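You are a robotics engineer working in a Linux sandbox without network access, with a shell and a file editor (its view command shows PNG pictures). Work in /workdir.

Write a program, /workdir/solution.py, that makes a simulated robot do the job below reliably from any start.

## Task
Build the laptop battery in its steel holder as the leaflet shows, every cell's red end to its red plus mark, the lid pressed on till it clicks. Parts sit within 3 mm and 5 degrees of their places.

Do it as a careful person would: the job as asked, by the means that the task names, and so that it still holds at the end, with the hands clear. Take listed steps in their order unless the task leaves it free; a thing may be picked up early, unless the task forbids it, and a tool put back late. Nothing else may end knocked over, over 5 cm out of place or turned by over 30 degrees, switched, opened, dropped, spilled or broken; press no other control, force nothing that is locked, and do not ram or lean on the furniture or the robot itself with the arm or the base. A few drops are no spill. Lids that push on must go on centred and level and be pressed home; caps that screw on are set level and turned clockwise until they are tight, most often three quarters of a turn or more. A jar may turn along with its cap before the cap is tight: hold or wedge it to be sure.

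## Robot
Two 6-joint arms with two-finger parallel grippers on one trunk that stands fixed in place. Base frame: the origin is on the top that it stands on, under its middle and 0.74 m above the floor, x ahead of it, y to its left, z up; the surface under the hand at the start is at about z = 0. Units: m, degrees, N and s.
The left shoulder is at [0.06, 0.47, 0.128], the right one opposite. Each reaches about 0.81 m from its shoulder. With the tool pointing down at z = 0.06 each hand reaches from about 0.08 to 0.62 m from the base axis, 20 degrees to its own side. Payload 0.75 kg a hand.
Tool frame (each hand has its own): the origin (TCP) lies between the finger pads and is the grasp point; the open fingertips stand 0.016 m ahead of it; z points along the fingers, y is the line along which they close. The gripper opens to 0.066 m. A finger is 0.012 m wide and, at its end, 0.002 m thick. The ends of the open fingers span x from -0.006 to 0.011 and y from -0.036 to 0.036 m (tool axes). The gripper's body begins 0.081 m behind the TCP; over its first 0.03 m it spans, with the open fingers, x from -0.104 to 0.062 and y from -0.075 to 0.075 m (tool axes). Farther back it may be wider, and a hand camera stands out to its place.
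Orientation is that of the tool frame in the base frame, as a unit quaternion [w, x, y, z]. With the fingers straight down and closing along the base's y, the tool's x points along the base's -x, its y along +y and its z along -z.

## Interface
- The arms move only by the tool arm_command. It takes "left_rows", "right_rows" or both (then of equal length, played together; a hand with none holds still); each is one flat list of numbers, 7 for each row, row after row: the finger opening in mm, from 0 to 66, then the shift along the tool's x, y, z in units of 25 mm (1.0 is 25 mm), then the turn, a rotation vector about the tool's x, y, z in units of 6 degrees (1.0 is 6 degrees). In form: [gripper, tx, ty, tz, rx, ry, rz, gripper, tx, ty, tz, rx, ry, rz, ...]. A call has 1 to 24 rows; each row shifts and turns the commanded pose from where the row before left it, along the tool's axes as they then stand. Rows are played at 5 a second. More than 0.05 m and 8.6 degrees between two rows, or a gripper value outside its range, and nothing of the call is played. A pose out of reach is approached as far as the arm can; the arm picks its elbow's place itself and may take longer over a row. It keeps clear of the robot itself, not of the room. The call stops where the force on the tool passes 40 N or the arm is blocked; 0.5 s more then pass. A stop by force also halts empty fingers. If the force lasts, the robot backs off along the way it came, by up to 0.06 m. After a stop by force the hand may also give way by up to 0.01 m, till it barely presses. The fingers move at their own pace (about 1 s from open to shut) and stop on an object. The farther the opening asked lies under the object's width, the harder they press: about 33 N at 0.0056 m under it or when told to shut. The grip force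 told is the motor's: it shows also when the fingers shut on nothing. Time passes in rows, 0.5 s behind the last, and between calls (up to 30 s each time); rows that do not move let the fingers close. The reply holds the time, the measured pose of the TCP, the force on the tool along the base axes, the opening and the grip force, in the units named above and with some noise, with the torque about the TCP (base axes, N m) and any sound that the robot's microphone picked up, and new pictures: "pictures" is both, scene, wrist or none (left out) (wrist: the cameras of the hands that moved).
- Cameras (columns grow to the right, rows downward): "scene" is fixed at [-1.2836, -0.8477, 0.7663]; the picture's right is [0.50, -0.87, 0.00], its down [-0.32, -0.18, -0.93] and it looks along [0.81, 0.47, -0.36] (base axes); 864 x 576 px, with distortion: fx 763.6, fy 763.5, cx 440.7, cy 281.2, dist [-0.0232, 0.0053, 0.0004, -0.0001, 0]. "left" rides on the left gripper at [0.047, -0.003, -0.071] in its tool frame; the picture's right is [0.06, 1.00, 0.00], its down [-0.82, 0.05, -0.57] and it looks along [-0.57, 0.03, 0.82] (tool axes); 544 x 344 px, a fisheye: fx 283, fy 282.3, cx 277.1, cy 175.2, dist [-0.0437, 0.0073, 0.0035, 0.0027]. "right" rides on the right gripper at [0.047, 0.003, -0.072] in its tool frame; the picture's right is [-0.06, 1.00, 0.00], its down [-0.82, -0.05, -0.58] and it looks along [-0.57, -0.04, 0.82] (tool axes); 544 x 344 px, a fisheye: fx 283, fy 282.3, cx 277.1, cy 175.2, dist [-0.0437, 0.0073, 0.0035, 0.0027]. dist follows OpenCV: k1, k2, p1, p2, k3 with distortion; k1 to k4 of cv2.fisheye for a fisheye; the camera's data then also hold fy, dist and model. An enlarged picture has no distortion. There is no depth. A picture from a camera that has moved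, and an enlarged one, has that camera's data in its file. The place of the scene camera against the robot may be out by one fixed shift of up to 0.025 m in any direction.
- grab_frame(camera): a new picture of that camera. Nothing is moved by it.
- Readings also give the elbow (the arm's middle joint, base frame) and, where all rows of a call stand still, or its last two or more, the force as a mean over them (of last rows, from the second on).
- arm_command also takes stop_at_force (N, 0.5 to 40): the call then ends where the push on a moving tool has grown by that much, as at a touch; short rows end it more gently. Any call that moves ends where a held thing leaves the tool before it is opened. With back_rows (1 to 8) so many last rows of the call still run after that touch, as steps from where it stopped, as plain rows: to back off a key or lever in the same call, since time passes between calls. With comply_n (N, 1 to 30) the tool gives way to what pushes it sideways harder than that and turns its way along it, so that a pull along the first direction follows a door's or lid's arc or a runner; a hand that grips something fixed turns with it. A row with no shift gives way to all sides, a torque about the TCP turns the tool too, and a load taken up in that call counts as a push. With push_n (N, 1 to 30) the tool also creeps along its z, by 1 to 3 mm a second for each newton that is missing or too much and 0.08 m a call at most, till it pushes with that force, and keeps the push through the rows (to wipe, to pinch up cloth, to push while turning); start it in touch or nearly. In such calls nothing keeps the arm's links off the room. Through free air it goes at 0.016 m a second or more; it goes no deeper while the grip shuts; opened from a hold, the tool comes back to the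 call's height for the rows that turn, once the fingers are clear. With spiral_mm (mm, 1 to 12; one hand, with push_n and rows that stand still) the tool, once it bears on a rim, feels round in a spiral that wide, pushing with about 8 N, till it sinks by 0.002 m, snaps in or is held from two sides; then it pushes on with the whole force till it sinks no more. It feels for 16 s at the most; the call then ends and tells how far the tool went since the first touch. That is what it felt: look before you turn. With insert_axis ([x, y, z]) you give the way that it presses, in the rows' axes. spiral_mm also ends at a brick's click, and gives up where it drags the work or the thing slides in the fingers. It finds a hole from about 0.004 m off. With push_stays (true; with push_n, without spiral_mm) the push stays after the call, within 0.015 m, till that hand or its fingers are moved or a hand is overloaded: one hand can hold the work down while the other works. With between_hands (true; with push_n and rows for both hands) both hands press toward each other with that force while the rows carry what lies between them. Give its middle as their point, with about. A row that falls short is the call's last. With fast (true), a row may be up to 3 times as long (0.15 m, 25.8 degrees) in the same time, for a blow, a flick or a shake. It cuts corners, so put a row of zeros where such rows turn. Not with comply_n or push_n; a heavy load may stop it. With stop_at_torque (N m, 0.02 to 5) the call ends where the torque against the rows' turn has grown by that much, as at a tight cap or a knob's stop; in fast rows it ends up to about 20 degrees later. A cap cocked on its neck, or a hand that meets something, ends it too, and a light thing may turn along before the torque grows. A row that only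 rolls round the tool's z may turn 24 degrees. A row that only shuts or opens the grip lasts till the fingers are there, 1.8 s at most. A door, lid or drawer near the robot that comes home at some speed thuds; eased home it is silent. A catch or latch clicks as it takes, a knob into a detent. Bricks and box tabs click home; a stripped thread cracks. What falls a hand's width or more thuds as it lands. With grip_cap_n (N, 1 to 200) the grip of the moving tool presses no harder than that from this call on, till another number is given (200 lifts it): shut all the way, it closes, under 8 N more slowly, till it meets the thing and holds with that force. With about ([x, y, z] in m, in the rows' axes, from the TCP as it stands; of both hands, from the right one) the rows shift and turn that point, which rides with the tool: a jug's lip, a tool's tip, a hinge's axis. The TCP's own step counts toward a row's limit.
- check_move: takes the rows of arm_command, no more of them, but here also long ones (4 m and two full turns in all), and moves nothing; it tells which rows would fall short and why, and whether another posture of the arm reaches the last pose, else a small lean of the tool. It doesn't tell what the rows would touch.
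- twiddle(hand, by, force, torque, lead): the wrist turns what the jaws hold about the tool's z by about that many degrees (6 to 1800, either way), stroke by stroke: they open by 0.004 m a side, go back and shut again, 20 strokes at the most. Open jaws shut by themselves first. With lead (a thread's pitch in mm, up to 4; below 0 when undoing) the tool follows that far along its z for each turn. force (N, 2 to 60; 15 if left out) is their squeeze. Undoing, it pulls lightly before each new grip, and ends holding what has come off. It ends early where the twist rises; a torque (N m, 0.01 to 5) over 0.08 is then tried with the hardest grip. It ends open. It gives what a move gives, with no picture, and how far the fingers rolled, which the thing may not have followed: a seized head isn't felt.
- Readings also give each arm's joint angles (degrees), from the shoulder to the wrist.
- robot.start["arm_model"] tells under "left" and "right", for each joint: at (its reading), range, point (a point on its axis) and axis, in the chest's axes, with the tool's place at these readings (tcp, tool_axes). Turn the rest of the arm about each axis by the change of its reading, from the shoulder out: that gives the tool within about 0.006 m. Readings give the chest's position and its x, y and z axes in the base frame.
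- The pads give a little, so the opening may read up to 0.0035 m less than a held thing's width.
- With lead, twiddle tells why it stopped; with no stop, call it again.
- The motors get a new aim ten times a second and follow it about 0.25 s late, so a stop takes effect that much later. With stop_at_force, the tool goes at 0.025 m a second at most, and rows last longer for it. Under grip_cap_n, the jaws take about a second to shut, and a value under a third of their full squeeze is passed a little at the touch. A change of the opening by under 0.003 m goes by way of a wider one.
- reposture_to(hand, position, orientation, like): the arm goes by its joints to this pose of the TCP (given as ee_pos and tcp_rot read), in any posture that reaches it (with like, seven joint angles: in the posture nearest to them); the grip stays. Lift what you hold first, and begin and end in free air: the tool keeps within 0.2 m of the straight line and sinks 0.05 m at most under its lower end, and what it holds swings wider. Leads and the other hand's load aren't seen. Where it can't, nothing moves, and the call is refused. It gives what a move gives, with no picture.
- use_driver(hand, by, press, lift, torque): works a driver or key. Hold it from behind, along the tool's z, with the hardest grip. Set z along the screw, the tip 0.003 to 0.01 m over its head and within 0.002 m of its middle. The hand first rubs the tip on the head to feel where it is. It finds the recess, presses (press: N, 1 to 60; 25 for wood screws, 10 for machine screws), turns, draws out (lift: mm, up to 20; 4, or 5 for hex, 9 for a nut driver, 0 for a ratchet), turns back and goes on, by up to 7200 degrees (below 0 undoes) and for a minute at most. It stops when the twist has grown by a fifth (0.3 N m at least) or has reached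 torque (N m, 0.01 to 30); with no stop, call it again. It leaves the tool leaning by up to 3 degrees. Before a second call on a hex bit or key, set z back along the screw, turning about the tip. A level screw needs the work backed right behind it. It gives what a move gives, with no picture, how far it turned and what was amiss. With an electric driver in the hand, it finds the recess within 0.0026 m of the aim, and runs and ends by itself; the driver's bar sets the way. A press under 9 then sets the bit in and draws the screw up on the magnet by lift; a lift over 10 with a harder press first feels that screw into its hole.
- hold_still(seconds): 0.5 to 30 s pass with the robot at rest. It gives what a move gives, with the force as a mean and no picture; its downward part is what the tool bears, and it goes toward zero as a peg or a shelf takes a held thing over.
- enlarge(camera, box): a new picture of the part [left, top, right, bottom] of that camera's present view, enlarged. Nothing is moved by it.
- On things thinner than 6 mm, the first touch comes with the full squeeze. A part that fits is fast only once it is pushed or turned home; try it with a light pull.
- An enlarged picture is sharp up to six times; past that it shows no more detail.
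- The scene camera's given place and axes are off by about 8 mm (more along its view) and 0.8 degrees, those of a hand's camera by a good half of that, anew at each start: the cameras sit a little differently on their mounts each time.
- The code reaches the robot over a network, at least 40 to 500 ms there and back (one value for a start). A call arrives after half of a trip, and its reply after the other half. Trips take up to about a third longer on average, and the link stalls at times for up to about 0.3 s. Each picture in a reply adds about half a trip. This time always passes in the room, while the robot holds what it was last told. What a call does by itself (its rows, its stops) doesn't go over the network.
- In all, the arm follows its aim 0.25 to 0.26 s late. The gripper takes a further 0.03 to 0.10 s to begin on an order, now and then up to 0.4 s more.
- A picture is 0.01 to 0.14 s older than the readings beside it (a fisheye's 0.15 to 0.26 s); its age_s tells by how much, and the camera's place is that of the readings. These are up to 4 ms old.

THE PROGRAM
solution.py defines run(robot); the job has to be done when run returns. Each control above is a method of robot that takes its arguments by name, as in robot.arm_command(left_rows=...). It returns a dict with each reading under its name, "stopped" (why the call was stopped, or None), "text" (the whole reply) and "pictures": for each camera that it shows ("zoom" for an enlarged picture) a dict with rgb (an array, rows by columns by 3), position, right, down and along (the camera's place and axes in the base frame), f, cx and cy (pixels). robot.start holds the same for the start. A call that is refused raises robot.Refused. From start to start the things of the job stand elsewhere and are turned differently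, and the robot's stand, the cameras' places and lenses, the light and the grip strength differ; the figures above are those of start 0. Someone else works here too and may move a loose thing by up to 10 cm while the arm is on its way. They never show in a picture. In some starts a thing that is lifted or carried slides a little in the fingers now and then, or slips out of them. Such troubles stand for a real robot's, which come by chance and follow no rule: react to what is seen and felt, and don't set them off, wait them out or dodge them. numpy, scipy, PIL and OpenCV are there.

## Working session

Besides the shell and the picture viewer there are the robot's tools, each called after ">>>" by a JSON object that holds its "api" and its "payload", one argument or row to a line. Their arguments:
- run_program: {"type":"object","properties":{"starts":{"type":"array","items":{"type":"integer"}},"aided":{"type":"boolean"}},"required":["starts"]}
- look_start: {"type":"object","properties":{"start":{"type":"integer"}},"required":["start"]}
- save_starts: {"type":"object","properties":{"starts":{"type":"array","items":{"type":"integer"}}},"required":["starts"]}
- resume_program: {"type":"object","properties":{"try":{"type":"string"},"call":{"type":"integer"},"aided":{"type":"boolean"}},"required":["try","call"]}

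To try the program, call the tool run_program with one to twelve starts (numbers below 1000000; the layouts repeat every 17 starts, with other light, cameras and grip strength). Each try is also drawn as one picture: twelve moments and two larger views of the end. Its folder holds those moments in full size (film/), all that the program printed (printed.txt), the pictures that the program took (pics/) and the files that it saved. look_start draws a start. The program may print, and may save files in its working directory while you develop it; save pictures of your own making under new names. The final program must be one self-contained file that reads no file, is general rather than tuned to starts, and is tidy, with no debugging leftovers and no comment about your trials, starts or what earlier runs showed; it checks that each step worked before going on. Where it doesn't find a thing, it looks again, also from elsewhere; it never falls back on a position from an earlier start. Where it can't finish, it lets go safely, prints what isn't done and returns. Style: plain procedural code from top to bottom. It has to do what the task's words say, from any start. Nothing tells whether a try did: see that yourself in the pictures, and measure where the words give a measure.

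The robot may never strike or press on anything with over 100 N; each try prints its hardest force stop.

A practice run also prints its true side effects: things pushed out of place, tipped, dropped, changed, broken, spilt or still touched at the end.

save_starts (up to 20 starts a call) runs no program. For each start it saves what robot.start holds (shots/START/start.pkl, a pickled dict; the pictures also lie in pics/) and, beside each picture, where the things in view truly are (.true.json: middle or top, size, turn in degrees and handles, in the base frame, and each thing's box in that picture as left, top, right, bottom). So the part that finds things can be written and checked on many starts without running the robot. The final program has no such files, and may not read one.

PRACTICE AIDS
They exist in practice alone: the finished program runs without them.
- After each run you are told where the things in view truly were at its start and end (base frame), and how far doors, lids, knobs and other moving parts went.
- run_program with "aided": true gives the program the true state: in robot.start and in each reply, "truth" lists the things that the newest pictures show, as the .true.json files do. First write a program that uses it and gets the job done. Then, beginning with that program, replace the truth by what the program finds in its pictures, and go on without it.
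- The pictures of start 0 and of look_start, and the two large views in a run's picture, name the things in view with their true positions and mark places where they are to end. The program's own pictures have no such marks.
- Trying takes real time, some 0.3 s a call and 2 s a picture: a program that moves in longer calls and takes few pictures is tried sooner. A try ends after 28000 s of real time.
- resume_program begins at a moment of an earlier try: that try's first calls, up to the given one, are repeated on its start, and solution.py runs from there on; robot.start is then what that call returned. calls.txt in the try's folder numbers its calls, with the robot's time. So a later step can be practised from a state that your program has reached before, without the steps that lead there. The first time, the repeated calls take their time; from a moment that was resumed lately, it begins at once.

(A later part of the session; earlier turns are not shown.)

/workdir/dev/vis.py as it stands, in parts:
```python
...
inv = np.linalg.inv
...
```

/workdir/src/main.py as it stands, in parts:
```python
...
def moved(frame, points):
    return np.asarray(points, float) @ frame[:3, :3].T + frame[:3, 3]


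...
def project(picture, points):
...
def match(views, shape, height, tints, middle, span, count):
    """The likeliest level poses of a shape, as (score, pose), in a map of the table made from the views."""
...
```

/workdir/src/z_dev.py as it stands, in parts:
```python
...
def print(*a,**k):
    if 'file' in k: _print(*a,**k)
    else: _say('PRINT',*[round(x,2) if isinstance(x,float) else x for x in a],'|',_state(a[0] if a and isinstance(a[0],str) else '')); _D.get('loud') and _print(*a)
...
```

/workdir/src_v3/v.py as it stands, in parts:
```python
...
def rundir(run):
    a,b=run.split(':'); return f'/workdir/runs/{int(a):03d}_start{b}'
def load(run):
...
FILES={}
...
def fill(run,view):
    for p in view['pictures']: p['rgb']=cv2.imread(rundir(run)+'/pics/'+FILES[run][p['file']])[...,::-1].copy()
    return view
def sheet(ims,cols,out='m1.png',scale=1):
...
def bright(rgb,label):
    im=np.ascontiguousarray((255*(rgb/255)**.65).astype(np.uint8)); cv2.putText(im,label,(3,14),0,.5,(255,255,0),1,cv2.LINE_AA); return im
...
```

>>> {"api": "run_program", "payload": {
  "starts": [17,18,19,20,21,22,23,24,25,26,27,28],
  "aided": true
}}

```text
start 17: the program ran to its end; ended at 1735 s after 1211 calls; force stops 0; side effects: none; picture: runs/026_start17/film.png
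truly, at the start (base frame, m): steel battery holder middle [0.151, 0.02, 0.009], turned -74.0 degrees; lower battery shell middle [-0.009, -0.273, 0.006], turned -90.0 degrees; contact plate middle [0.189, -0.157, 0.014], turned -95.0 degrees; contact plate middle [0.186, -0.197, 0.014], turned -95.0 degrees; protection board middle [0.181, -0.285, 0.013], turned -95.0 degrees; lithium cell middle [0.052, 0.328, 0.014], turned -8.0 degrees; lithium cell middle [0.045, 0.279, 0.014], turned 172.0 degrees; lithium cell middle [0.039, 0.229, 0.014], turned -8.0 degrees; lithium cell middle [0.151, 0.315, 0.014], turned -8.0 degrees; lithium cell middle [0.144, 0.265, 0.014], turned -8.0 degrees; lithium cell middle [0.138, 0.216, 0.014], turned 172.0 degrees; battery lid middle [0.076, -0.241, 0.007], turned -86.0 degrees; leaflet middle [0.415, -0.091, 0.133], turned -102.0 degrees; slotted parts rack middle [0.182, -0.245, 0.007], turned -95.0 degrees; cell rack middle [0.095, 0.272, 0.004], turned -98.0 degrees
truly, at the end (base frame, m): steel battery holder middle [0.151, 0.02, 0.009], turned -74.0 degrees; lower battery shell middle [0.151, 0.019, 0.018], turned -74.0 degrees; contact plate middle [0.135, 0.052, 0.022], turned -73.0 degrees; contact plate middle [0.155, -0.017, 0.022], turned -74.0 degrees; protection board middle [0.172, 0.026, 0.022], turned -74.0 degrees; lithium cell middle [0.115, 0.083, 0.023], turned -74.0 degrees; lithium cell middle [0.156, -0.054, 0.023], turned -74.0 degrees; lithium cell middle [0.157, 0.021, 0.023], turned -74.0 degrees; lithium cell middle [0.136, 0.015, 0.023], turned -74.0 degrees; lithium cell middle [0.136, 0.09, 0.023], turned -74.0 degrees; lithium cell middle [0.176, -0.048, 0.023], turned -74.0 degrees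; battery lid middle [0.151, 0.019, 0.028], turned -73.0 degrees; slotted parts rack middle [0.18, -0.248, 0.007], turned -95.0 degrees; cell rack middle [0.095, 0.272, 0.004], turned -98.0 degrees; leaflet middle [0.415, -0.091, 0.133], turned -102.0 degrees

start 18: the program ran to its end; ended at 1260 s after 954 calls; force stops 0; side effects: none; picture: runs/026_start18/film.png
truly, at the start (base frame, m): steel battery holder middle [0.178, -0.045, 0.009], turned 78.0 degrees; lower battery shell middle [0.251, 0.23, 0.006], turned 87.0 degrees; contact plate middle [0.004, 0.109, 0.014], turned 98.0 degrees; contact plate middle [-0.002, 0.149, 0.014], turned 98.0 degrees; protection board middle [-0.017, 0.235, 0.013], turned 98.0 degrees; lithium cell middle [0.199, -0.37, 0.014], turned 164.0 degrees; lithium cell middle [0.212, -0.322, 0.014], turned -16.0 degrees; lithium cell middle [0.226, -0.274, 0.014], turned 164.0 degrees; lithium cell middle [0.103, -0.343, 0.014], turned 164.0 degrees; lithium cell middle [0.116, -0.295, 0.014], turned 164.0 degrees; lithium cell middle [0.13, -0.247, 0.014], turned -16.0 degrees; battery lid middle [0.165, 0.234, 0.007], turned 90.0 degrees; cell rack middle [0.164, -0.309, 0.004], turned 74.0 degrees
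truly, at the end (base frame, m): steel battery holder middle [0.178, -0.045, 0.009], turned 78.0 degrees; lower battery shell middle [0.178, -0.045, 0.018], turned 78.0 degrees; contact plate middle [0.19, -0.011, 0.022], turned 79.0 degrees; protection board middle [0.156, -0.04, 0.022], turned 78.0 degrees; lithium cell middle [0.208, 0.022, 0.023], turned 78.0 degrees; lithium cell middle [0.171, -0.044, 0.023], turned 78.0 degrees; lithium cell middle [0.193, -0.048, 0.023], turned 78.0 degrees; lithium cell middle [0.186, 0.026, 0.023], turned 78.0 degrees; battery lid middle [0.178, -0.045, 0.028], turned 78.0 degrees; cell rack middle [0.164, -0.31, 0.004], turned 75.0 degrees; slotted parts rack middle [-0.008, 0.201, 0.007], turned 99.0 degrees

start 19: the program ran to its end; ended at 1726 s after 1032 calls; force stops 0; side effects: none; picture: runs/026_start19/film.png
truly, at the start (base frame, m): steel battery holder middle [0.138, 0.007, 0.009], turned -99.0 degrees; lower battery shell middle [-0.004, -0.28, 0.006], turned -93.0 degrees; contact plate middle [0.185, -0.191, 0.014], turned -88.0 degrees; contact plate middle [0.187, -0.231, 0.014], turned -88.0 degrees; protection board middle [0.193, -0.319, 0.013], turned -88.0 degrees; lithium cell middle [0.091, 0.339, 0.014], turned -6.0 degrees; lithium cell middle [0.085, 0.289, 0.014], turned 174.0 degrees; lithium cell middle [0.08, 0.239, 0.014], turned -6.0 degrees; lithium cell middle [0.19, 0.328, 0.014], turned -6.0 degrees; lithium cell middle [0.185, 0.278, 0.014], turned -6.0 degrees; lithium cell middle [0.179, 0.228, 0.014], turned 174.0 degrees; battery lid middle [0.084, -0.275, 0.007], turned -89.0 degrees; slotted parts rack middle [0.189, -0.279, 0.007], turned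 -88.0 degrees; cell rack middle [0.135, 0.284, 0.004], turned -96.0 degrees; leaflet middle [0.355, -0.067, 0.133], turned -87.0 degrees
truly, at the end (base frame, m): steel battery holder middle [0.138, 0.007, 0.009], turned -99.0 degrees; lower battery shell middle [0.138, 0.008, 0.018], turned -99.0 degrees; contact plate middle [0.138, 0.044, 0.022], turned -99.0 degrees; contact plate middle [0.127, -0.027, 0.022], turned -99.0 degrees; protection board middle [0.16, 0.005, 0.022], turned -99.0 degrees; lithium cell middle [0.134, 0.081, 0.023], turned -99.0 degrees; lithium cell middle [0.111, -0.061, 0.023], turned -99.0 degrees; lithium cell middle [0.144, 0.007, 0.023], turned -99.0 degrees; lithium cell middle [0.122, 0.01, 0.023], turned -99.0 degrees; lithium cell middle [0.156, 0.077, 0.023], turned -99.0 degrees; lithium cell middle [0.133, -0.064, 0.023], turned -99.0 degrees; battery lid middle [0.138, 0.008, 0.028], turned -99.0 degrees; slotted parts rack middle [0.187, -0.284, 0.007], turned -87.0 degrees; cell rack middle [0.135, 0.284, 0.004], turned -96.0 degrees; leaflet middle [0.472, -0.023, 0.133], turned -70.0 degrees

start 20: the program ran to its end; ended at 1051 s after 688 calls; force stops 0; side effects: none; picture: runs/026_start20/film.png
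truly, at the start (base frame, m): steel battery holder middle [0.142, 0.008, 0.009], turned -76.0 degrees; lower battery shell middle [-0.023, -0.226, 0.006], turned -91.0 degrees; contact plate middle [0.217, -0.163, 0.014], turned -91.0 degrees; contact plate middle [0.217, -0.203, 0.014], turned -91.0 degrees; protection board middle [0.218, -0.291, 0.013], turned -91.0 degrees; lithium cell middle [0.085, 0.324, 0.014], turned -7.0 degrees; lithium cell middle [0.079, 0.274, 0.014], turned 173.0 degrees; lithium cell middle [0.074, 0.224, 0.014], turned -7.0 degrees; lithium cell middle [0.185, 0.312, 0.014], turned -7.0 degrees; lithium cell middle [0.179, 0.262, 0.014], turned -7.0 degrees; lithium cell middle [0.173, 0.213, 0.014], turned 173.0 degrees; battery lid middle [0.106, -0.284, 0.007], turned -96.0 degrees; slotted parts rack middle [0.216, -0.251, 0.007], turned -91.0 degrees; cell rack middle [0.129, 0.268, 0.004], turned -97.0 degrees; leaflet middle [0.387, -0.05, 0.133], turned -85.0 degrees
truly, at the end (base frame, m): steel battery holder middle [0.142, 0.008, 0.009], turned -76.0 degrees; lower battery shell middle [0.143, 0.008, 0.018], turned -76.0 degrees; contact plate middle [0.129, 0.041, 0.022], turned -76.0 degrees; contact plate middle [0.214, -0.218, 0.01], turned 90.0 degrees; protection board middle [0.217, -0.295, 0.013], turned -90.0 degrees; lithium cell middle [0.085, 0.324, 0.014], turned -7.0 degrees; lithium cell middle [0.079, 0.274, 0.014], turned 173.0 degrees; lithium cell middle [0.074, 0.224, 0.014], turned -7.0 degrees; lithium cell middle [0.185, 0.312, 0.014], turned -7.0 degrees; lithium cell middle [0.179, 0.262, 0.014], turned -7.0 degrees; lithium cell middle [0.173, 0.213, 0.014], turned 173.0 degrees; battery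 lid middle [0.106, -0.284, 0.007], turned -96.0 degrees; slotted parts rack middle [0.215, -0.256, 0.007], turned -90.0 degrees; cell rack middle [0.129, 0.268, 0.004], turned -97.0 degrees; leaflet middle [0.387, -0.05, 0.133], turned -85.0 degrees

start 21: the program ran to its end; ended at 2475 s after 1520 calls; force stops 0; side effects: none; picture: runs/026_start21/film.png
truly, at the start (base frame, m): steel battery holder middle [0.145, 0.018, 0.009], turned -74.0 degrees; lower battery shell middle [-0.003, -0.273, 0.006], turned -84.0 degrees; contact plate middle [0.208, -0.221, 0.014], turned -74.0 degrees; contact plate middle [0.219, -0.259, 0.014], turned -74.0 degrees; protection board middle [0.246, -0.343, 0.013], turned -74.0 degrees; lithium cell middle [0.105, 0.336, 0.014], turned -21.0 degrees; lithium cell middle [0.086, 0.289, 0.014], turned 159.0 degrees; lithium cell middle [0.068, 0.243, 0.014], turned -21.0 degrees; lithium cell middle [0.198, 0.299, 0.014], turned -21.0 degrees; lithium cell middle [0.18, 0.253, 0.014], turned -21.0 degrees; lithium cell middle [0.161, 0.206, 0.014], turned 159.0 degrees; battery lid middle [0.099, -0.29, 0.007], turned -90.0 degrees; leaflet middle [0.438, -0.034, 0.133], turned -99.0 degrees; cell rack middle [0.133, 0.271, 0.004], turned -111.0 degrees; slotted parts rack middle [0.232, -0.305, 0.007], turned -74.0 degrees
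truly, at the end (base frame, m): steel battery holder middle [0.145, 0.018, 0.009], turned -74.0 degrees; lower battery shell middle [0.144, 0.017, 0.018], turned -74.0 degrees; contact plate middle [0.129, 0.05, 0.022], turned -75.0 degrees; contact plate middle [0.149, -0.019, 0.022], turned -74.0 degrees; protection board middle [0.165, 0.023, 0.022], turned -74.0 degrees; lithium cell middle [0.109, 0.081, 0.023], turned -74.0 degrees; lithium cell middle [0.148, -0.056, 0.023], turned -74.0 degrees; lithium cell middle [0.15, 0.019, 0.023], turned -74.0 degrees; lithium cell middle [0.129, 0.013, 0.023], turned -74.0 degrees; lithium cell middle [0.131, 0.087, 0.023], turned -74.0 degrees; lithium cell middle [0.169, -0.051, 0.023], turned -74.0 degrees; battery lid middle [0.144, 0.017, 0.028], turned -74.0 degrees; slotted parts rack middle [0.231, -0.307, 0.007], turned -73.0 degrees; cell rack middle [0.133, 0.271, 0.004], turned -111.0 degrees; leaflet middle [0.438, -0.034, 0.133], turned -99.0 degrees

start 22: the program ran to its end; ended at 935 s after 551 calls; force stops 0; side effects: none; picture: runs/026_start22/film.png
truly, at the start (base frame, m): steel battery holder middle [0.129, 0.031, 0.009], turned -89.0 degrees; lower battery shell middle [0.002, -0.3, 0.006], turned -89.0 degrees; contact plate middle [0.225, -0.195, 0.014], turned -99.0 degrees; contact plate middle [0.218, -0.235, 0.014], turned -99.0 degrees; protection board middle [0.207, -0.322, 0.013], turned -99.0 degrees; lithium cell middle [0.002, 0.343, 0.014], turned 1.0 degrees; lithium cell middle [0.003, 0.293, 0.014], turned -179.0 degrees; lithium cell middle [0.004, 0.243, 0.014], turned 1.0 degrees; lithium cell middle [0.102, 0.345, 0.014], turned 1.0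 degrees; lithium cell middle [0.103, 0.295, 0.014], turned 1.0 degrees; lithium cell middle [0.104, 0.245, 0.014], turned -179.0 degrees; battery lid middle [0.112, -0.256, 0.007], turned -89.0 degrees; leaflet middle [0.381, -0.01, 0.133], turned -87.0 degrees; slotted parts rack middle [0.211, -0.282, 0.007], turned -99.0 degrees; cell rack middle [0.053, 0.294, 0.004], turned -89.0 degrees
truly, at the end (base frame, m): steel battery holder middle [0.129, 0.031, 0.009], turned -89.0 degrees; lower battery shell middle [0.129, 0.03, 0.018], turned -89.0 degrees; contact plate middle [0.123, 0.066, 0.023], turned -89.0 degrees; contact plate middle [0.126, -0.068, 0.025], turned 2.0 degrees; protection board middle [0.205, -0.325, 0.013], turned -99.0 degrees; lithium cell middle [0.002, 0.343, 0.014], turned 1.0 degrees; lithium cell middle [0.003, 0.293, 0.014], turned -179.0 degrees; lithium cell middle [0.004, 0.243, 0.014], turned 1.0 degrees; lithium cell middle [0.102, 0.345, 0.014], turned 1.0 degrees; lithium cell middle [0.103, 0.295, 0.014], turned 1.0 degrees; lithium cell middle [0.104, 0.245, 0.014], turned -179.0 degrees; battery lid middle [0.112, -0.256, 0.007], turned -89.0 degrees; slotted parts rack middle [0.209, -0.286, 0.007], turned -99.0 degrees; cell rack middle [0.053, 0.294, 0.004], turned -89.0 degrees; leaflet middle [0.381, -0.01, 0.133], turned -87.0 degrees

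start 23: the program ran to its end; ended at 927 s after 754 calls; force stops 0; side effects: none; picture: runs/026_start23/film.png
truly, at the start (base frame, m): steel battery holder middle [0.122, 0.022, 0.009], turned -88.0 degrees; lower battery shell middle [-0.007, -0.288, 0.006], turned -77.0 degrees; contact plate middle [0.235, -0.228, 0.014], turned -103.0 degrees; contact plate middle [0.226, -0.266, 0.014], turned -103.0 degrees; protection board middle [0.208, -0.353, 0.013], turned -103.0 degrees; lithium cell middle [0.024, 0.341, 0.014], turned -6.0 degrees; lithium cell middle [0.019, 0.292, 0.014], turned 174.0 degrees; lithium cell middle [0.013, 0.242, 0.014], turned -6.0 degrees; lithium cell middle [0.124, 0.33, 0.014], turned -6.0 degrees; lithium cell middle [0.118, 0.281, 0.014], turned -6.0 degrees; lithium cell middle [0.113, 0.231, 0.014], turned 174.0 degrees; battery lid middle [0.11, -0.259, 0.007], turned -91.0 degrees; slotted parts rack middle [0.215, -0.313, 0.007], turned -103.0 degrees
truly, at the end (base frame, m): steel battery holder middle [0.122, 0.022, 0.009], turned -88.0 degrees; lower battery shell middle [0.121, 0.022, 0.018], turned -87.0 degrees; contact plate middle [0.115, 0.057, 0.023], turned -87.0 degrees; contact plate middle [0.119, -0.014, 0.023], turned -87.0 degrees; protection board middle [0.143, 0.023, 0.022], turned -87.0 degrees; lithium cell middle [0.024, 0.342, 0.014], turned -6.0 degrees; lithium cell middle [0.109, -0.05, 0.023], turned -87.0 degrees; lithium cell middle [0.128, 0.022, 0.023], turned -87.0 degrees; lithium cell middle [0.105, 0.021, 0.023], turned -87.0 degrees; lithium cell middle [0.124, 0.094, 0.023], turned -87.0 degrees; lithium cell middle [0.13, -0.049, 0.023],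 turned -87.0 degrees; battery lid middle [0.11, -0.259, 0.007], turned -91.0 degrees; slotted parts rack middle [0.211, -0.316, 0.007], turned -103.0 degrees; cell rack middle [0.069, 0.286, 0.004], turned -96.0 degrees; leaflet middle [0.368, 0.05, 0.133], turned -79.0 degrees

start 24: the program ran to its end; ended at 851 s after 640 calls; force stops 0; side effects: none; picture: runs/026_start24/film.png
truly, at the start (base frame, m): steel battery holder middle [0.147, 0.021, 0.009], turned -71.0 degrees; lower battery shell middle [0.0, -0.171, 0.006], turned -92.0 degrees; contact plate middle [0.209, -0.161, 0.014], turned -85.0 degrees; contact plate middle [0.212, -0.201, 0.014], turned -85.0 degrees; protection board middle [0.222, -0.288, 0.013], turned -85.0 degrees; lithium cell middle [0.115, 0.313, 0.014], turned 5.0 degrees; lithium cell middle [0.119, 0.263, 0.014], turned -175.0 degrees; lithium cell middle [0.123, 0.214, 0.014], turned 5.0 degrees; lithium cell middle [0.215, 0.322, 0.014], turned 5.0 degrees; lithium cell middle [0.219, 0.272, 0.014], turned 5.0 degrees; lithium cell middle [0.223, 0.222, 0.014], turned -175.0 degrees; battery lid middle [0.125, -0.26, 0.007], turned -90.0 degrees; slotted parts rack middle [0.216, -0.249, 0.007], turned -85.0 degrees; cell rack middle [0.169, 0.268, 0.004], turned -85.0 degrees; leaflet middle [0.411, -0.115, 0.133], turned -78.0 degrees
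truly, at the end (base frame, m): steel battery holder middle [0.147, 0.021, 0.009], turned -71.0 degrees; lower battery shell middle [0.148, 0.021, 0.018], turned -71.0 degrees; contact plate middle [0.209, -0.16, 0.02], turned -84.0 degrees; contact plate middle [0.212, -0.203, 0.014], turned -85.0 degrees; protection board middle [0.222, -0.29, 0.013], turned -85.0 degrees; lithium cell middle [0.115, 0.313, 0.014], turned 5.0 degrees; lithium cell middle [0.119, 0.263, 0.014], turned -175.0 degrees; lithium cell middle [0.123, 0.214, 0.014], turned 5.0 degrees; lithium cell middle [0.215, 0.322, 0.014], turned 5.0 degrees; lithium cell middle [0.219, 0.272, 0.014], turned 5.0 degrees; lithium cell middle [0.223, 0.222, 0.014], turned -175.0 degrees; battery lid middle [0.125, -0.26, 0.007], turned -90.0 degrees; cell rack middle [0.169, 0.268, 0.004], turned -85.0 degrees; slotted parts rack middle [0.216, -0.25, 0.007], turned -85.0 degrees; leaflet middle [0.411, -0.115, 0.133], turned -78.0 degrees

start 25: the program ran to its end; ended at 555 s after 439 calls; force stops 0; side effects: none; picture: runs/026_start25/film.png
truly, at the start (base frame, m): steel battery holder middle [0.152, 0.014, 0.009], turned -96.0 degrees; lower battery shell middle [-0.014, -0.284, 0.006], turned -90.0 degrees; contact plate middle [0.189, -0.2, 0.014], turned -68.0 degrees; contact plate middle [0.204, -0.237, 0.014], turned -68.0 degrees; protection board middle [0.239, -0.318, 0.013], turned -68.0 degrees; lithium cell middle [0.052, 0.335, 0.014], turned 5.0 degrees; lithium cell middle [0.056, 0.286, 0.014], turned -175.0 degrees; lithium cell middle [0.06, 0.236, 0.014], turned 5.0 degrees; lithium cell middle [0.151, 0.344, 0.014], turned 5.0 degrees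; lithium cell middle [0.156, 0.294, 0.014], turned 5.0 degrees; lithium cell middle [0.16, 0.244, 0.014], turned -175.0 degrees; battery lid middle [0.087, -0.284, 0.007], turned -91.0 degrees; leaflet middle [0.407, -0.081, 0.133], turned -91.0 degrees; cell rack middle [0.106, 0.29, 0.004], turned -85.0 degrees; slotted parts rack middle [0.222, -0.282, 0.007], turned -68.0 degrees
truly, at the end (base frame, m): steel battery holder middle [0.152, 0.014, 0.009], turned -96.0 degrees; lower battery shell middle [-0.023, -0.373, 0.006], turned -91.0 degrees; contact plate middle [0.189, -0.2, 0.014], turned -68.0 degrees; contact plate middle [0.204, -0.237, 0.014], turned -68.0 degrees; protection board middle [0.239, -0.318, 0.013], turned -68.0 degrees; lithium cell middle [0.052, 0.335, 0.014], turned 5.0 degrees; lithium cell middle [0.056, 0.286, 0.014], turned -175.0 degrees; lithium cell middle [0.06, 0.236, 0.014], turned 5.0 degrees; lithium cell middle [0.151, 0.344, 0.014], turned 5.0 degrees; lithium cell middle [0.156, 0.294, 0.014], turned 5.0 degrees; lithium cell middle [0.16, 0.244, 0.014], turned -175.0 degrees; battery lid middle [0.087, -0.284, 0.007], turned -91.0 degrees; slotted parts rack middle [0.222, -0.282, 0.007], turned -68.0 degrees; cell rack middle [0.106, 0.29, 0.004], turned -85.0 degrees; leaflet middle [0.407, -0.081, 0.133], turned -91.0 degrees

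start 26: the program ran to its end; ended at 1138 s after 763 calls; force stops 0; side effects: none; picture: runs/026_start26/film.png
truly, at the start (base frame, m): steel battery holder middle [0.165, -0.052, 0.009], turned 113.0 degrees; lower battery shell middle [0.25, 0.254, 0.006], turned 90.0 degrees; contact plate middle [0.004, 0.128, 0.014], turned 98.0 degrees; contact plate middle [-0.001, 0.168, 0.014], turned 98.0 degrees; protection board middle [-0.015, 0.255, 0.013], turned 98.0 degrees; lithium cell middle [0.179, -0.374, 0.014], turned 166.0 degrees; lithium cell middle [0.191, -0.325, 0.014], turned -14.0 degrees; lithium cell middle [0.203, -0.277, 0.014], turned 166.0 degrees; lithium cell middle [0.082, -0.35, 0.014], turned 166.0 degrees; lithium cell middle [0.094, -0.301, 0.014], turned 166.0 degrees; lithium cell middle [0.106, -0.253, 0.014], turned -14.0 degrees; battery lid middle [0.1, 0.246, 0.007], turned 83.0 degrees; cell rack middle [0.142, -0.313, 0.004], turned 76.0 degrees; slotted parts rack middle [-0.007, 0.215, 0.007], turned 98.0 degrees
truly, at the end (base frame, m): steel battery holder middle [0.165, -0.052, 0.009], turned 113.0 degrees; lower battery shell middle [0.165, -0.052, 0.018], turned 113.0 degrees; contact plate middle [0.184, -0.084, 0.023], turned 113.0 degrees; contact plate middle [0.155, -0.017, 0.023], turned 113.0 degrees; protection board middle [0.145, -0.061, 0.022], turned 113.0 degrees; lithium cell middle [0.179, -0.374, 0.014], turned 166.0 degrees; lithium cell middle [0.151, 0.021, 0.023], turned 113.0 degrees; lithium cell middle [0.16, -0.054, 0.023], turned 113.0 degrees; lithium cell middle [0.082, -0.35, 0.014], turned 166.0 degrees; lithium cell middle [0.187, -0.121, 0.023],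 turned 113.0 degrees; lithium cell middle [0.131, 0.012, 0.023], turned 113.0 degrees; battery lid middle [0.1, 0.246, 0.007], turned 83.0 degrees; cell rack middle [0.142, -0.313, 0.004], turned 76.0 degrees; slotted parts rack middle [-0.007, 0.219, 0.007], turned 98.0 degrees

start 27: the program ran to its end; ended at 824 s after 447 calls; force stops 0; side effects: none; picture: runs/026_start27/film.png
truly, at the start (base frame, m): steel battery holder middle [0.157, 0.023, 0.009], turned -81.0 degrees; lower battery shell middle [-0.008, -0.247, 0.006], turned -101.0 degrees; contact plate middle [0.296, -0.18, 0.014], turned -89.0 degrees; contact plate middle [0.296, -0.22, 0.014], turned -89.0 degrees; protection board middle [0.3, -0.308, 0.013], turned -89.0 degrees; lithium cell middle [0.056, 0.313, 0.014], turned -2.0 degrees; lithium cell middle [0.054, 0.263, 0.014], turned 178.0 degrees; lithium cell middle [0.052, 0.213, 0.014], turned -2.0 degrees; lithium cell middle [0.156, 0.31, 0.014], turned -2.0 degrees; lithium cell middle [0.154, 0.26, 0.014], turned -2.0 degrees; lithium cell middle [0.152, 0.21, 0.014], turned 178.0 degrees; battery lid middle [0.162, -0.28, 0.007], turned -108.0 degrees; slotted parts rack middle [0.297, -0.268, 0.007], turned -89.0 degrees; leaflet middle [0.398, 0.121, 0.133], turned -100.0 degrees; cell rack middle [0.104, 0.262, 0.004], turned -92.0 degrees
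truly, at the end (base frame, m): steel battery holder middle [0.157, 0.023, 0.009], turned -81.0 degrees; lower battery shell middle [0.158, 0.023, 0.018], turned -81.0 degrees; contact plate middle [0.146, 0.058, 0.023], turned -81.0 degrees; contact plate middle [0.159, -0.013, 0.023], turned -81.0 degrees; protection board middle [0.179, 0.027, 0.022], turned -81.0 degrees; lithium cell middle [0.056, 0.313, 0.014], turned -2.0 degrees; lithium cell middle [0.054, 0.263, 0.014], turned 178.0 degrees; lithium cell middle [0.052, 0.213, 0.014], turned -2.0 degrees; lithium cell middle [0.156, 0.31, 0.014], turned -2.0 degrees; lithium cell middle [0.154, 0.26, 0.014], turned -2.0 degrees; lithium cell middle [0.284, 0.108, 0.009], turned -90.0 degrees; battery lid middle [0.162, -0.28, 0.007], turned -108.0 degrees; slotted parts rack middle [0.295, -0.269, 0.007], turned -89.0 degrees; cell rack middle [0.104, 0.262, 0.004], turned -92.0 degrees; leaflet middle [0.399, 0.121, 0.133], turned -100.0 degrees

start 28: the program ran to its end; ended at 2149 s after 1476 calls; force stops 0; side effects: none; picture: runs/026_start28/film.png
truly, at the start (base frame, m): steel battery holder middle [0.143, 0.021, 0.009], turned -101.0 degrees; lower battery shell middle [-0.023, -0.292, 0.006], turned -92.0 degrees; contact plate middle [0.2, -0.211, 0.014], turned -88.0 degrees; contact plate middle [0.201, -0.251, 0.014], turned -88.0 degrees; protection board middle [0.208, -0.339, 0.013], turned -88.0 degrees; lithium cell middle [0.037, 0.333, 0.014], turned 3.0 degrees; lithium cell middle [0.04, 0.283, 0.014], turned -177.0 degrees; lithium cell middle [0.042, 0.234, 0.014], turned 3.0 degrees; lithium cell middle [0.137, 0.339, 0.014], turned 3.0 degrees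; lithium cell middle [0.139, 0.289, 0.014], turned 3.0 degrees; lithium cell middle [0.142, 0.239, 0.014], turned -177.0 degrees; battery lid middle [0.064, -0.242, 0.007], turned -91.0 degrees; leaflet middle [0.42, 0.025, 0.133], turned -69.0 degrees; slotted parts rack middle [0.203, -0.299, 0.007], turned -88.0 degrees; cell rack middle [0.09, 0.286, 0.004], turned -87.0 degrees
truly, at the end (base frame, m): steel battery holder middle [0.143, 0.021, 0.009], turned -101.0 degrees; lower battery shell middle [0.143, 0.021, 0.018], turned -101.0 degrees; contact plate middle [0.145, 0.057, 0.023], turned -101.0 degrees; contact plate middle [0.131, -0.014, 0.022], turned -101.0 degrees; protection board middle [0.164, 0.016, 0.022], turned -101.0 degrees; lithium cell middle [0.127, 0.023, 0.023], turned -101.0 degrees; lithium cell middle [0.162, 0.09, 0.023], turned -101.0 degrees; lithium cell middle [0.135, -0.051, 0.023], turned -101.0 degrees; lithium cell middle [0.141, 0.094, 0.023], turned -101.0 degrees; lithium cell middle [0.113, -0.047, 0.023], turned -101.0 degrees; lithium cell middle [0.149, 0.019, 0.023], turned -101.0 degrees; battery lid middle [0.143, 0.021, 0.028], turned -101.0 degrees; slotted parts rack middle [0.2, -0.302, 0.007], turned -87.0 degrees; cell rack middle [0.089, 0.287, 0.004], turned -87.0 degrees; leaflet middle [0.42, 0.025, 0.133], turned -69.0 degrees
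```

```bash
cd /workdir/src && cat > sm.py <<'E'
import sys,glob,re
for d in sorted(glob.glob('/workdir/runs/%03d_*'%int(sys.argv[1])),key=lambda d:int(d.split('start')[1])):
    L=open(d+'/dev.txt').read().split('\n'); out=[]; last=None; part=''; picks={}
    for l in L:
        m=re.match(r'(\d+) == pick (.*) (left|right)',l)
        if m: part=m[2]; picks[part]=picks.get(part,0)+1
        m=re.match(r'(\d+) PRINT (trouble|Stopped|The \w+ hand) (.*) \|',l)
        if m:
            if m[3]==last: out[-1]+='*'
            else: out.append('%s[%s]%s'%(m[1],part,m[3][:38]))
            last=m[3]
        if 'Traceback' in l: out.append('CRASH')
    def tl(tag):
        x=[l for l in L if re.match(r'\d+ '+tag,l)]
        return ''.join(re.findall(r'(?:pl|bo)\([^)]*,t(\d+)\)',x[-1]) and [t+',' for t in re.findall(r'(?:pl|bo)\([^)]*,t(\d+)\)',x[-1])]) if x else '-'
    ok=any('lid has clicked' in l for l in L)
    print(d.split('start')[1],'DONE' if ok else 'FAIL','tilts',tl('upright'),tl('before press'),tl('END'),'repicks',{k:v for k,v in picks.items() if v>1},'|','; '.join(out))
E
python3 sm.py 26
```

```text
17 DONE tilts 0,0,1, 0,0,6, 0,0,7, repicks {'cell 1': 2, 'cell 6': 2} | 296[cell 1]cell 1 is out of reach; 660[cell 6]stopped in row 7 (left hand): the held; 981[cell 6]the board does not stay upright
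18 DONE tilts 0,0,3, 0,0,3, 0,0,5, repicks {'cell 5': 2} | 604[cell 5]cell 5 is out of reach
19 DONE tilts 0,0,2, 0,0,3, 0,0,5, repicks {'shell': 2, 'board': 2, 'cell 1': 2, 'cell 4': 2, 'cell 5': 2} | 65[shell]shell is not where it was seen; 275[board]board is not where it was seen; 343[cell 1]cell 1 is not where it was seen; 567[cell 4]stopped in row 1 (left hand): the held; 674[cell 5]stopped in row 24 (left hand): the hel
20 FAIL tilts - - 0, repicks {'shell': 3} | 80[shell]stopped in row 6 (right hand): the hel; 87[shell]shell is not where it was seen; 334[plate 2]plate 2 does not go in*****
21 DONE tilts 0,0,2, 0,0,4, 0,0,6, repicks {'cell 4': 2} | 261[plate 2]plate 2 does not go in*; 922[cell 4]cell 4 is not where it was seen
22 FAIL tilts - - 0, repicks {'shell': 3, 'plate 2': 5} | 80[shell]stopped in row 11 (right hand): the he; 141[shell]stopped in row 2 (right hand): the hel; 434[plate 2]plate 2 does not go in; 435[plate 2]stopped in row 4 (right hand): the hel; 473[plate 2]plate 2 was not gripped; 492[plate 2]plate 2 is not where it was seen*; 547[plate 2]plate 2 was not gripped
23 FAIL tilts - - 0,0,7, repicks {'cell 6': 6} | 618[cell 6]cell 6 is out of reach*****
24 FAIL tilts - -  repicks {} | 203[plate 1]plate 1 does not go in*****
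25 FAIL tilts - -  repicks {'shell': 6} | 59[shell]shell is not where it was seen*; 167[shell]shell was not gripped***
26 FAIL tilts - - 7,0,7, repicks {'cell 5': 6} | 627[cell 5]cell 5 is out of reach*****
27 FAIL tilts - - 0,0,1, repicks {'cell 1': 6} | 304[cell 1]stopped in row 1 (left hand): the held; 333[cell 1]cell 1 was not gripped****
28 DONE tilts 0,0,2, 5,0,7, 5,0,7, repicks {'cell 2': 4, 'cell 5': 2} | 420[cell 2]stopped in row 10 (left hand): the hel; 455[cell 2]stopped in row 5 (left hand): the held*; 749[cell 5]cell 5 is out of reach; 1224[cell 6]the board does not stay upright
```

```bash
cd /workdir/src && grep -v "match" ../runs/026_start24/dev.txt | awk '$1>=105 && $1<=205' | cut -c1-130| sed 's/  */ /g'; python3 v.py 26:24 132 155
```

```text
105 opening (66,) 66.0 0.1
108 measure holder 1 0.92 [ 0.8 0. -0.2 0. -0. 0.1] 0.1s
108 measure shell 1 0.97 [-1.8 0.4 -0.9 0.8 -0.2 -0.2] 0.2s
108 PRINT shell seated 0.97 [-1.8 0.4 -0.9 0.8 -0.2 -0.2] -0.3 | (0,0,z18,t0)
108 == pick plate 1 right t= 191.5
111 measure rack 4 0.92 [ 0.5 -0.1 0.8 -0.1 0.1 -0.2] 0.2s
114 measure rack 4 0.81 [-0.1 0.1 -0.3 -0.2 0.4 -0.1] 0.2s
130 glide 16 steps h=0.1 [-0.4 -0.2 0.1 0.5 -0.3 0. ] [0.4 0.5 1.5]
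132 opening (0,) 2.6 32.9
135 measure plate 1 1 0.42 [-0.1 1.1 -0.2 -0.1 -0.2 -0.2] 0.0s
135 measure holder 2 0.95 [-1. 0.9 -1.4 -0. 0.2 -0.1] 0.3s
135 measure holder 1 0.98 [-0.4 -0.6 0. 0. 0. 0.2] 0.1s
135 measure shell 1 0.95 [ 0.4 0.7 -0. -0. 0. -0.1] 0.2s
138 measure plate 1 1 0.44 [-0. 0. 0. -0.3 0. -0. ] 0.1s
138 measure holder 2 0.94 [ 0.5 0.1 -1.5 -0.1 0.5 -0. ] 0.5s
138 measure holder 1 0.95 [-0.2 -0. 0. -0. 0. -0. ] 0.1s
138 measure shell 1 0.94 [ 0.2 0. -0. -0. 0. 0. ] 0.4s
153 glide 15 steps h=3.5 [ 0.5 -0.1 3.5 -0.1 -0.5 -0.3] [0.5 1.6 5.4]
158 measure plate 1 1 0.44 [ 0. -1. -0.9 -0.7 0.2 -0.1] 0.1s
158 measure holder 2 0.93 [ 0.4 -0. -1.5 -0.1 0.3 0. ] 0.4s
158 measure holder 1 0.94 [-0.3 0. 0. -0. 0. -0.1] 0.1s
158 measure shell 1 0.93 [ 0.3 -0.1 0. -0. 0. 0.1] 0.3s
176 glide 18 steps h=10.9 [ 0.8 1. 10.9 1.2 0. -0.2] [-0.1 2.1 3.8]
181 measure plate 1 1 0.44 [-0. 0.9 0. -0.7 -0. 0.2] 0.1s
181 measure holder 2 0.94 [-0.3 -0.3 -1.2 -0.1 0.5 0.1] 0.6s
181 measure holder 1 0.95 [-0. -0. 0. -0. 0. 0.] 0.1s
181 measure shell 1 0.93 [ 0. 0. -0. -0. 0. -0.] 0.5s
201 glide 20 steps h=8.1 [1.3 1.4 8.1 1.9 0.2 0.3] [0. 0.7 4.2]
203 PRINT trouble plate 1 does not go in | 
205 measure plate 1 1 0.43 [-0. -0.1 -0.1 0. -0.1 -0.1] 0.1s
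205 measure holder 2 0.95 [-1.5 0.3 -1.5 -0. 0.2 -0. ] 0.4s
205 measure holder 1 0.98 [ 0.6 -0.2 -0. 0. -0. 0. ] 0.1s
205 measure shell 1 0.95 [-0.5 0.3 -0. 0. 0. -0. ] 0.2sTraceback (most recent call last):
  File "/workdir/src/v.py", line 61, in <module>
    ims.sort(key=lambda i:i.shape[0]); sheet(ims,min(3,len(ims)))
                                       ~~~~~^^^^^^^^^^^^^^^^^^^^^
  File "/workdir/src/v.py", line 26, in sheet
    w=max(i.shape[1] for i in ims); rows=[]
ValueError: max() iterable argument is empty
```

```bash
cd /workdir/src && python3 hs.py 26:24 146 154 shell,plate; python3 hs.py 26:24 173 176 shell,plate;  python3 hs.py 26:24 198 201 shell,plate; for s in 17 18 19 20 21 22 23 24 26 27 28; do echo -n "$s: "; awk '/== pick/{p=$4 $5; k=0} /glide/{k++; if(p~/plate|board/ && k>1){printf "%s:%s ", substr(p,1,1) substr(p,6,1), substr($5,3)}}' ../runs/026_start$s/dev.txt; echo; done; python3 v.py 26:24 137 138
```

```text
146 -36.2 -5.5 39.3 F -0 0 1 g2.6 sh(0.0,0.0,z18,t0) pl(-37.7,-5.0,z33,t0)
147 -35.6 -4.8 37.9 F -0 -1 0 g2.6 sh(0.0,0.0,z18,t0) pl(-36.4,-4.4,z31,t1)
148 -35.7 -4.7 37.6 F -0 1 1 g2.6 sh(0.0,0.0,z18,t0) pl(-36.4,-4.4,z31,t1)
149 -35.0 -5.0 35.9 F -1 1 0 g2.6 sh(0.3,0.9,z18,t0) pl(-36.4,-4.4,z29,t1)
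150 -35.0 -5.0 35.2 F 1 -1 1 g2.6 sh(0.3,0.9,z18,t0) pl(-36.4,-4.4,z28,t1)
151 -35.9 -4.5 33.2 F -1 1 1 g2.6 sh(-0.9,0.3,z18,t0) pl(-37.4,-4.1,z27,t1)
152 -35.3 -4.9 29.3 F -1 1 0 g2.6 sh(-0.9,0.3,z18,t0) pl(-36.4,-4.4,z23,t1)
153 -35.3 -4.9 29.1 F -1 1 5 g2.6 sh(-0.9,0.3,z18,t0) pl(-36.4,-4.4,z23,t1)
154 -35.3 -4.9 29.1 F -2 1 4 g2.6 sh(-0.9,0.3,z18,t0) pl(-36.4,-4.4,z23,t1)
173 -36.7 -4.0 38.3 F -2 0 1 g2.6 sh(0.0,0.0,z18,t0) pl(-38.0,-2.8,z32,t1)
174 -36.3 -4.1 37.4 F -2 1 2 g2.6 sh(0.0,0.0,z18,t0) pl(-37.0,-3.1,z31,t1)
175 -36.3 -4.1 37.4 F -2 1 3 g2.6 sh(0.0,0.0,z18,t0) pl(-37.0,-3.1,z31,t1)
176 -36.3 -4.1 37.4 F -2 1 4 g2.6 sh(0.0,0.0,z18,t0) pl(-37.0,-3.1,z31,t1)
198 -35.0 -6.4 36.3 F 2 -0 0 g2.6 sh(0.0,0.0,z18,t0) pl(-35.8,-5.7,z30,t2)
199 -35.2 -6.0 35.5 F 1 -1 -1 g2.6 sh(0.0,0.0,z18,t0) pl(-36.7,-5.3,z29,t2)
200 -36.6 -5.6 35.3 F 0 -1 1 g2.6 sh(0.0,0.0,z18,t0) pl(-37.7,-5.0,z29,t2)
201 -36.6 -4.6 34.6 F -1 0 4 g2.6 sh(-0.9,0.3,z18,t0) pl(-38.3,-3.7,z28,t2)
17: p1:2.6 p2:0.5 br:-1.1 
18: p1:8.3 p1:2.6 p2:1.2 bl:6.8 bl:2.3 
19: p1:1.6 p2:1.6 p2:-0.3 br:1.2 
20: p1:2.2 p2:3.6 p2:4.5 p2:4.5 p2:4.6 p2:4.6 p2:4.4 p2:4.2 p2:10.7 p2:10.3 p2:12.3 p2:5.9 p2:6.2 p2:12.5 p2:12.8 p2:12.4 p2:12.0 p2:11.9 p2:12.7 p2:8.5 
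21: p1:2.2 p2:5.7 p2:6.8 p2:10.8 p2:2.9 p2:3.0 p2:3.1 p2:3.4 p2:3.2 p2:2.7 p2:0.4 p2:-0.7 p2:0.5 p2:-0.8 br:1.3 
22: p1:2.4 p1:0.3 p1:0.4 p2:3.7 p2:4.1 p2:4.1 
23: p1:1.9 p2:1.2 br:2.0 
24: p1:3.5 p1:10.9 p1:8.1 p1:3.4 p1:7.7 p1:3.3 p1:3.6 p1:12.0 p1:3.2 p1:9.4 p1:3.8 p1:10.5 p1:12.2 p1:4.2 p1:4.3 p1:4.4 p1:4.7 p1:6.9 p1:11.0 
26: p1:5.9 p1:2.4 p2:1.3 bl:9.1 bl:7.9 bl:2.3 
27: p1:0.8 p2:1.2 br:2.5 
28: p1:2.1 p2:6.2 p2:7.2 p2:1.8 br:2.2 
```

View /workdir/pics/m1.png

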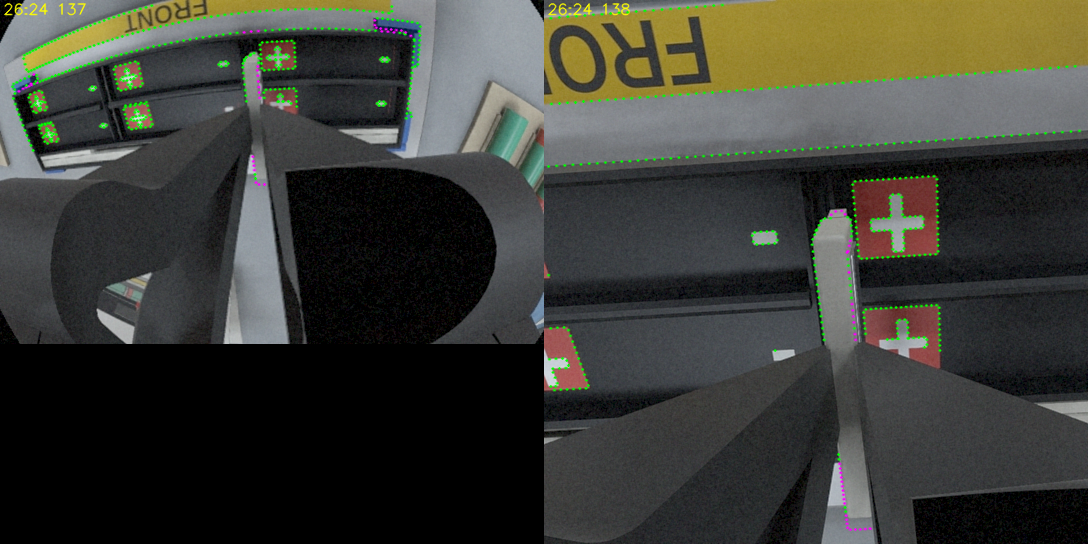

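```bash
cd /workdir/src && grep -v "match\|measure holder\|measure shell" ../runs/026_start22/dev.txt | awk '$1>=215 && $1<=440' | cut -c1-130| sed 's/  */ /g' | grep "PRINT\|==\|TEXT"; ls ../runs/026_start22/film | tail -3; python3 - <<'E'
from v import *
ims=[]
for run,tgt in(('26:22',(126,-68,25)),('26:20',(214,-218,10))):
    L=load(run); best=[]
    for t,k,r in L:
        if t=='match': vs=k['views']
    for view in vs:
        fill(run,view); p=view['pictures'][0]; q=project(p,moved(inv(view['camera']),[tgt]))[0].astype(int)
        if 30<q[0]<510 and 30<q[1]<310 and run=='26:22': ims.append(cv2.resize(bright(p['rgb'],'')[q[1]-30:q[1]+30,q[0]-30:q[0]+30],None,fx=5,fy=5,interpolation=cv2.INTER_CUBIC))
run='26:24'; L=load(run)
for f in('114_zoom.png',): ims.append(bright(cv2.imread(rundir(run)+'/pics/'+FILES[run][f])[...,::-1],f))
sheet(ims,4)
E
```

```text
269 PRINT plate 1 seated 0.87 [ 1.5 0.3 -1.2 -0.4 5. -0.1] -1.0 | (1,-0,z22,t9)
269 PRINT plate 1 lean 2.94 | (1,-0,z22,t9)
273 PRINT plate 1 lean 2.93 | (1,-0,z22,t9)
295 PRINT plate 1 lean -0.55 | (0,-0,z23,t0)
300 PRINT plate 1 lean 2.73 | (2,-0,z23,t8)
325 PRINT plate 1 lean -0.7 | (1,-0,z23,t0)
330 PRINT plate 1 lean 0.35 | (1,-0,z23,t0)
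330 == pick plate 2 right t= 556.2
434 PRINT trouble plate 2 does not go in | 
435 TEXT stopped in row 4 (right hand): the held thing left the tool; the commanded pose is now the measured one stopped in row 4 
435 PRINT trouble stopped in row 4 (right hand): the held thing left the tool; the commanded pose is now the measured one | 
09_704s.png
10_825s.png
11_935s.png
```

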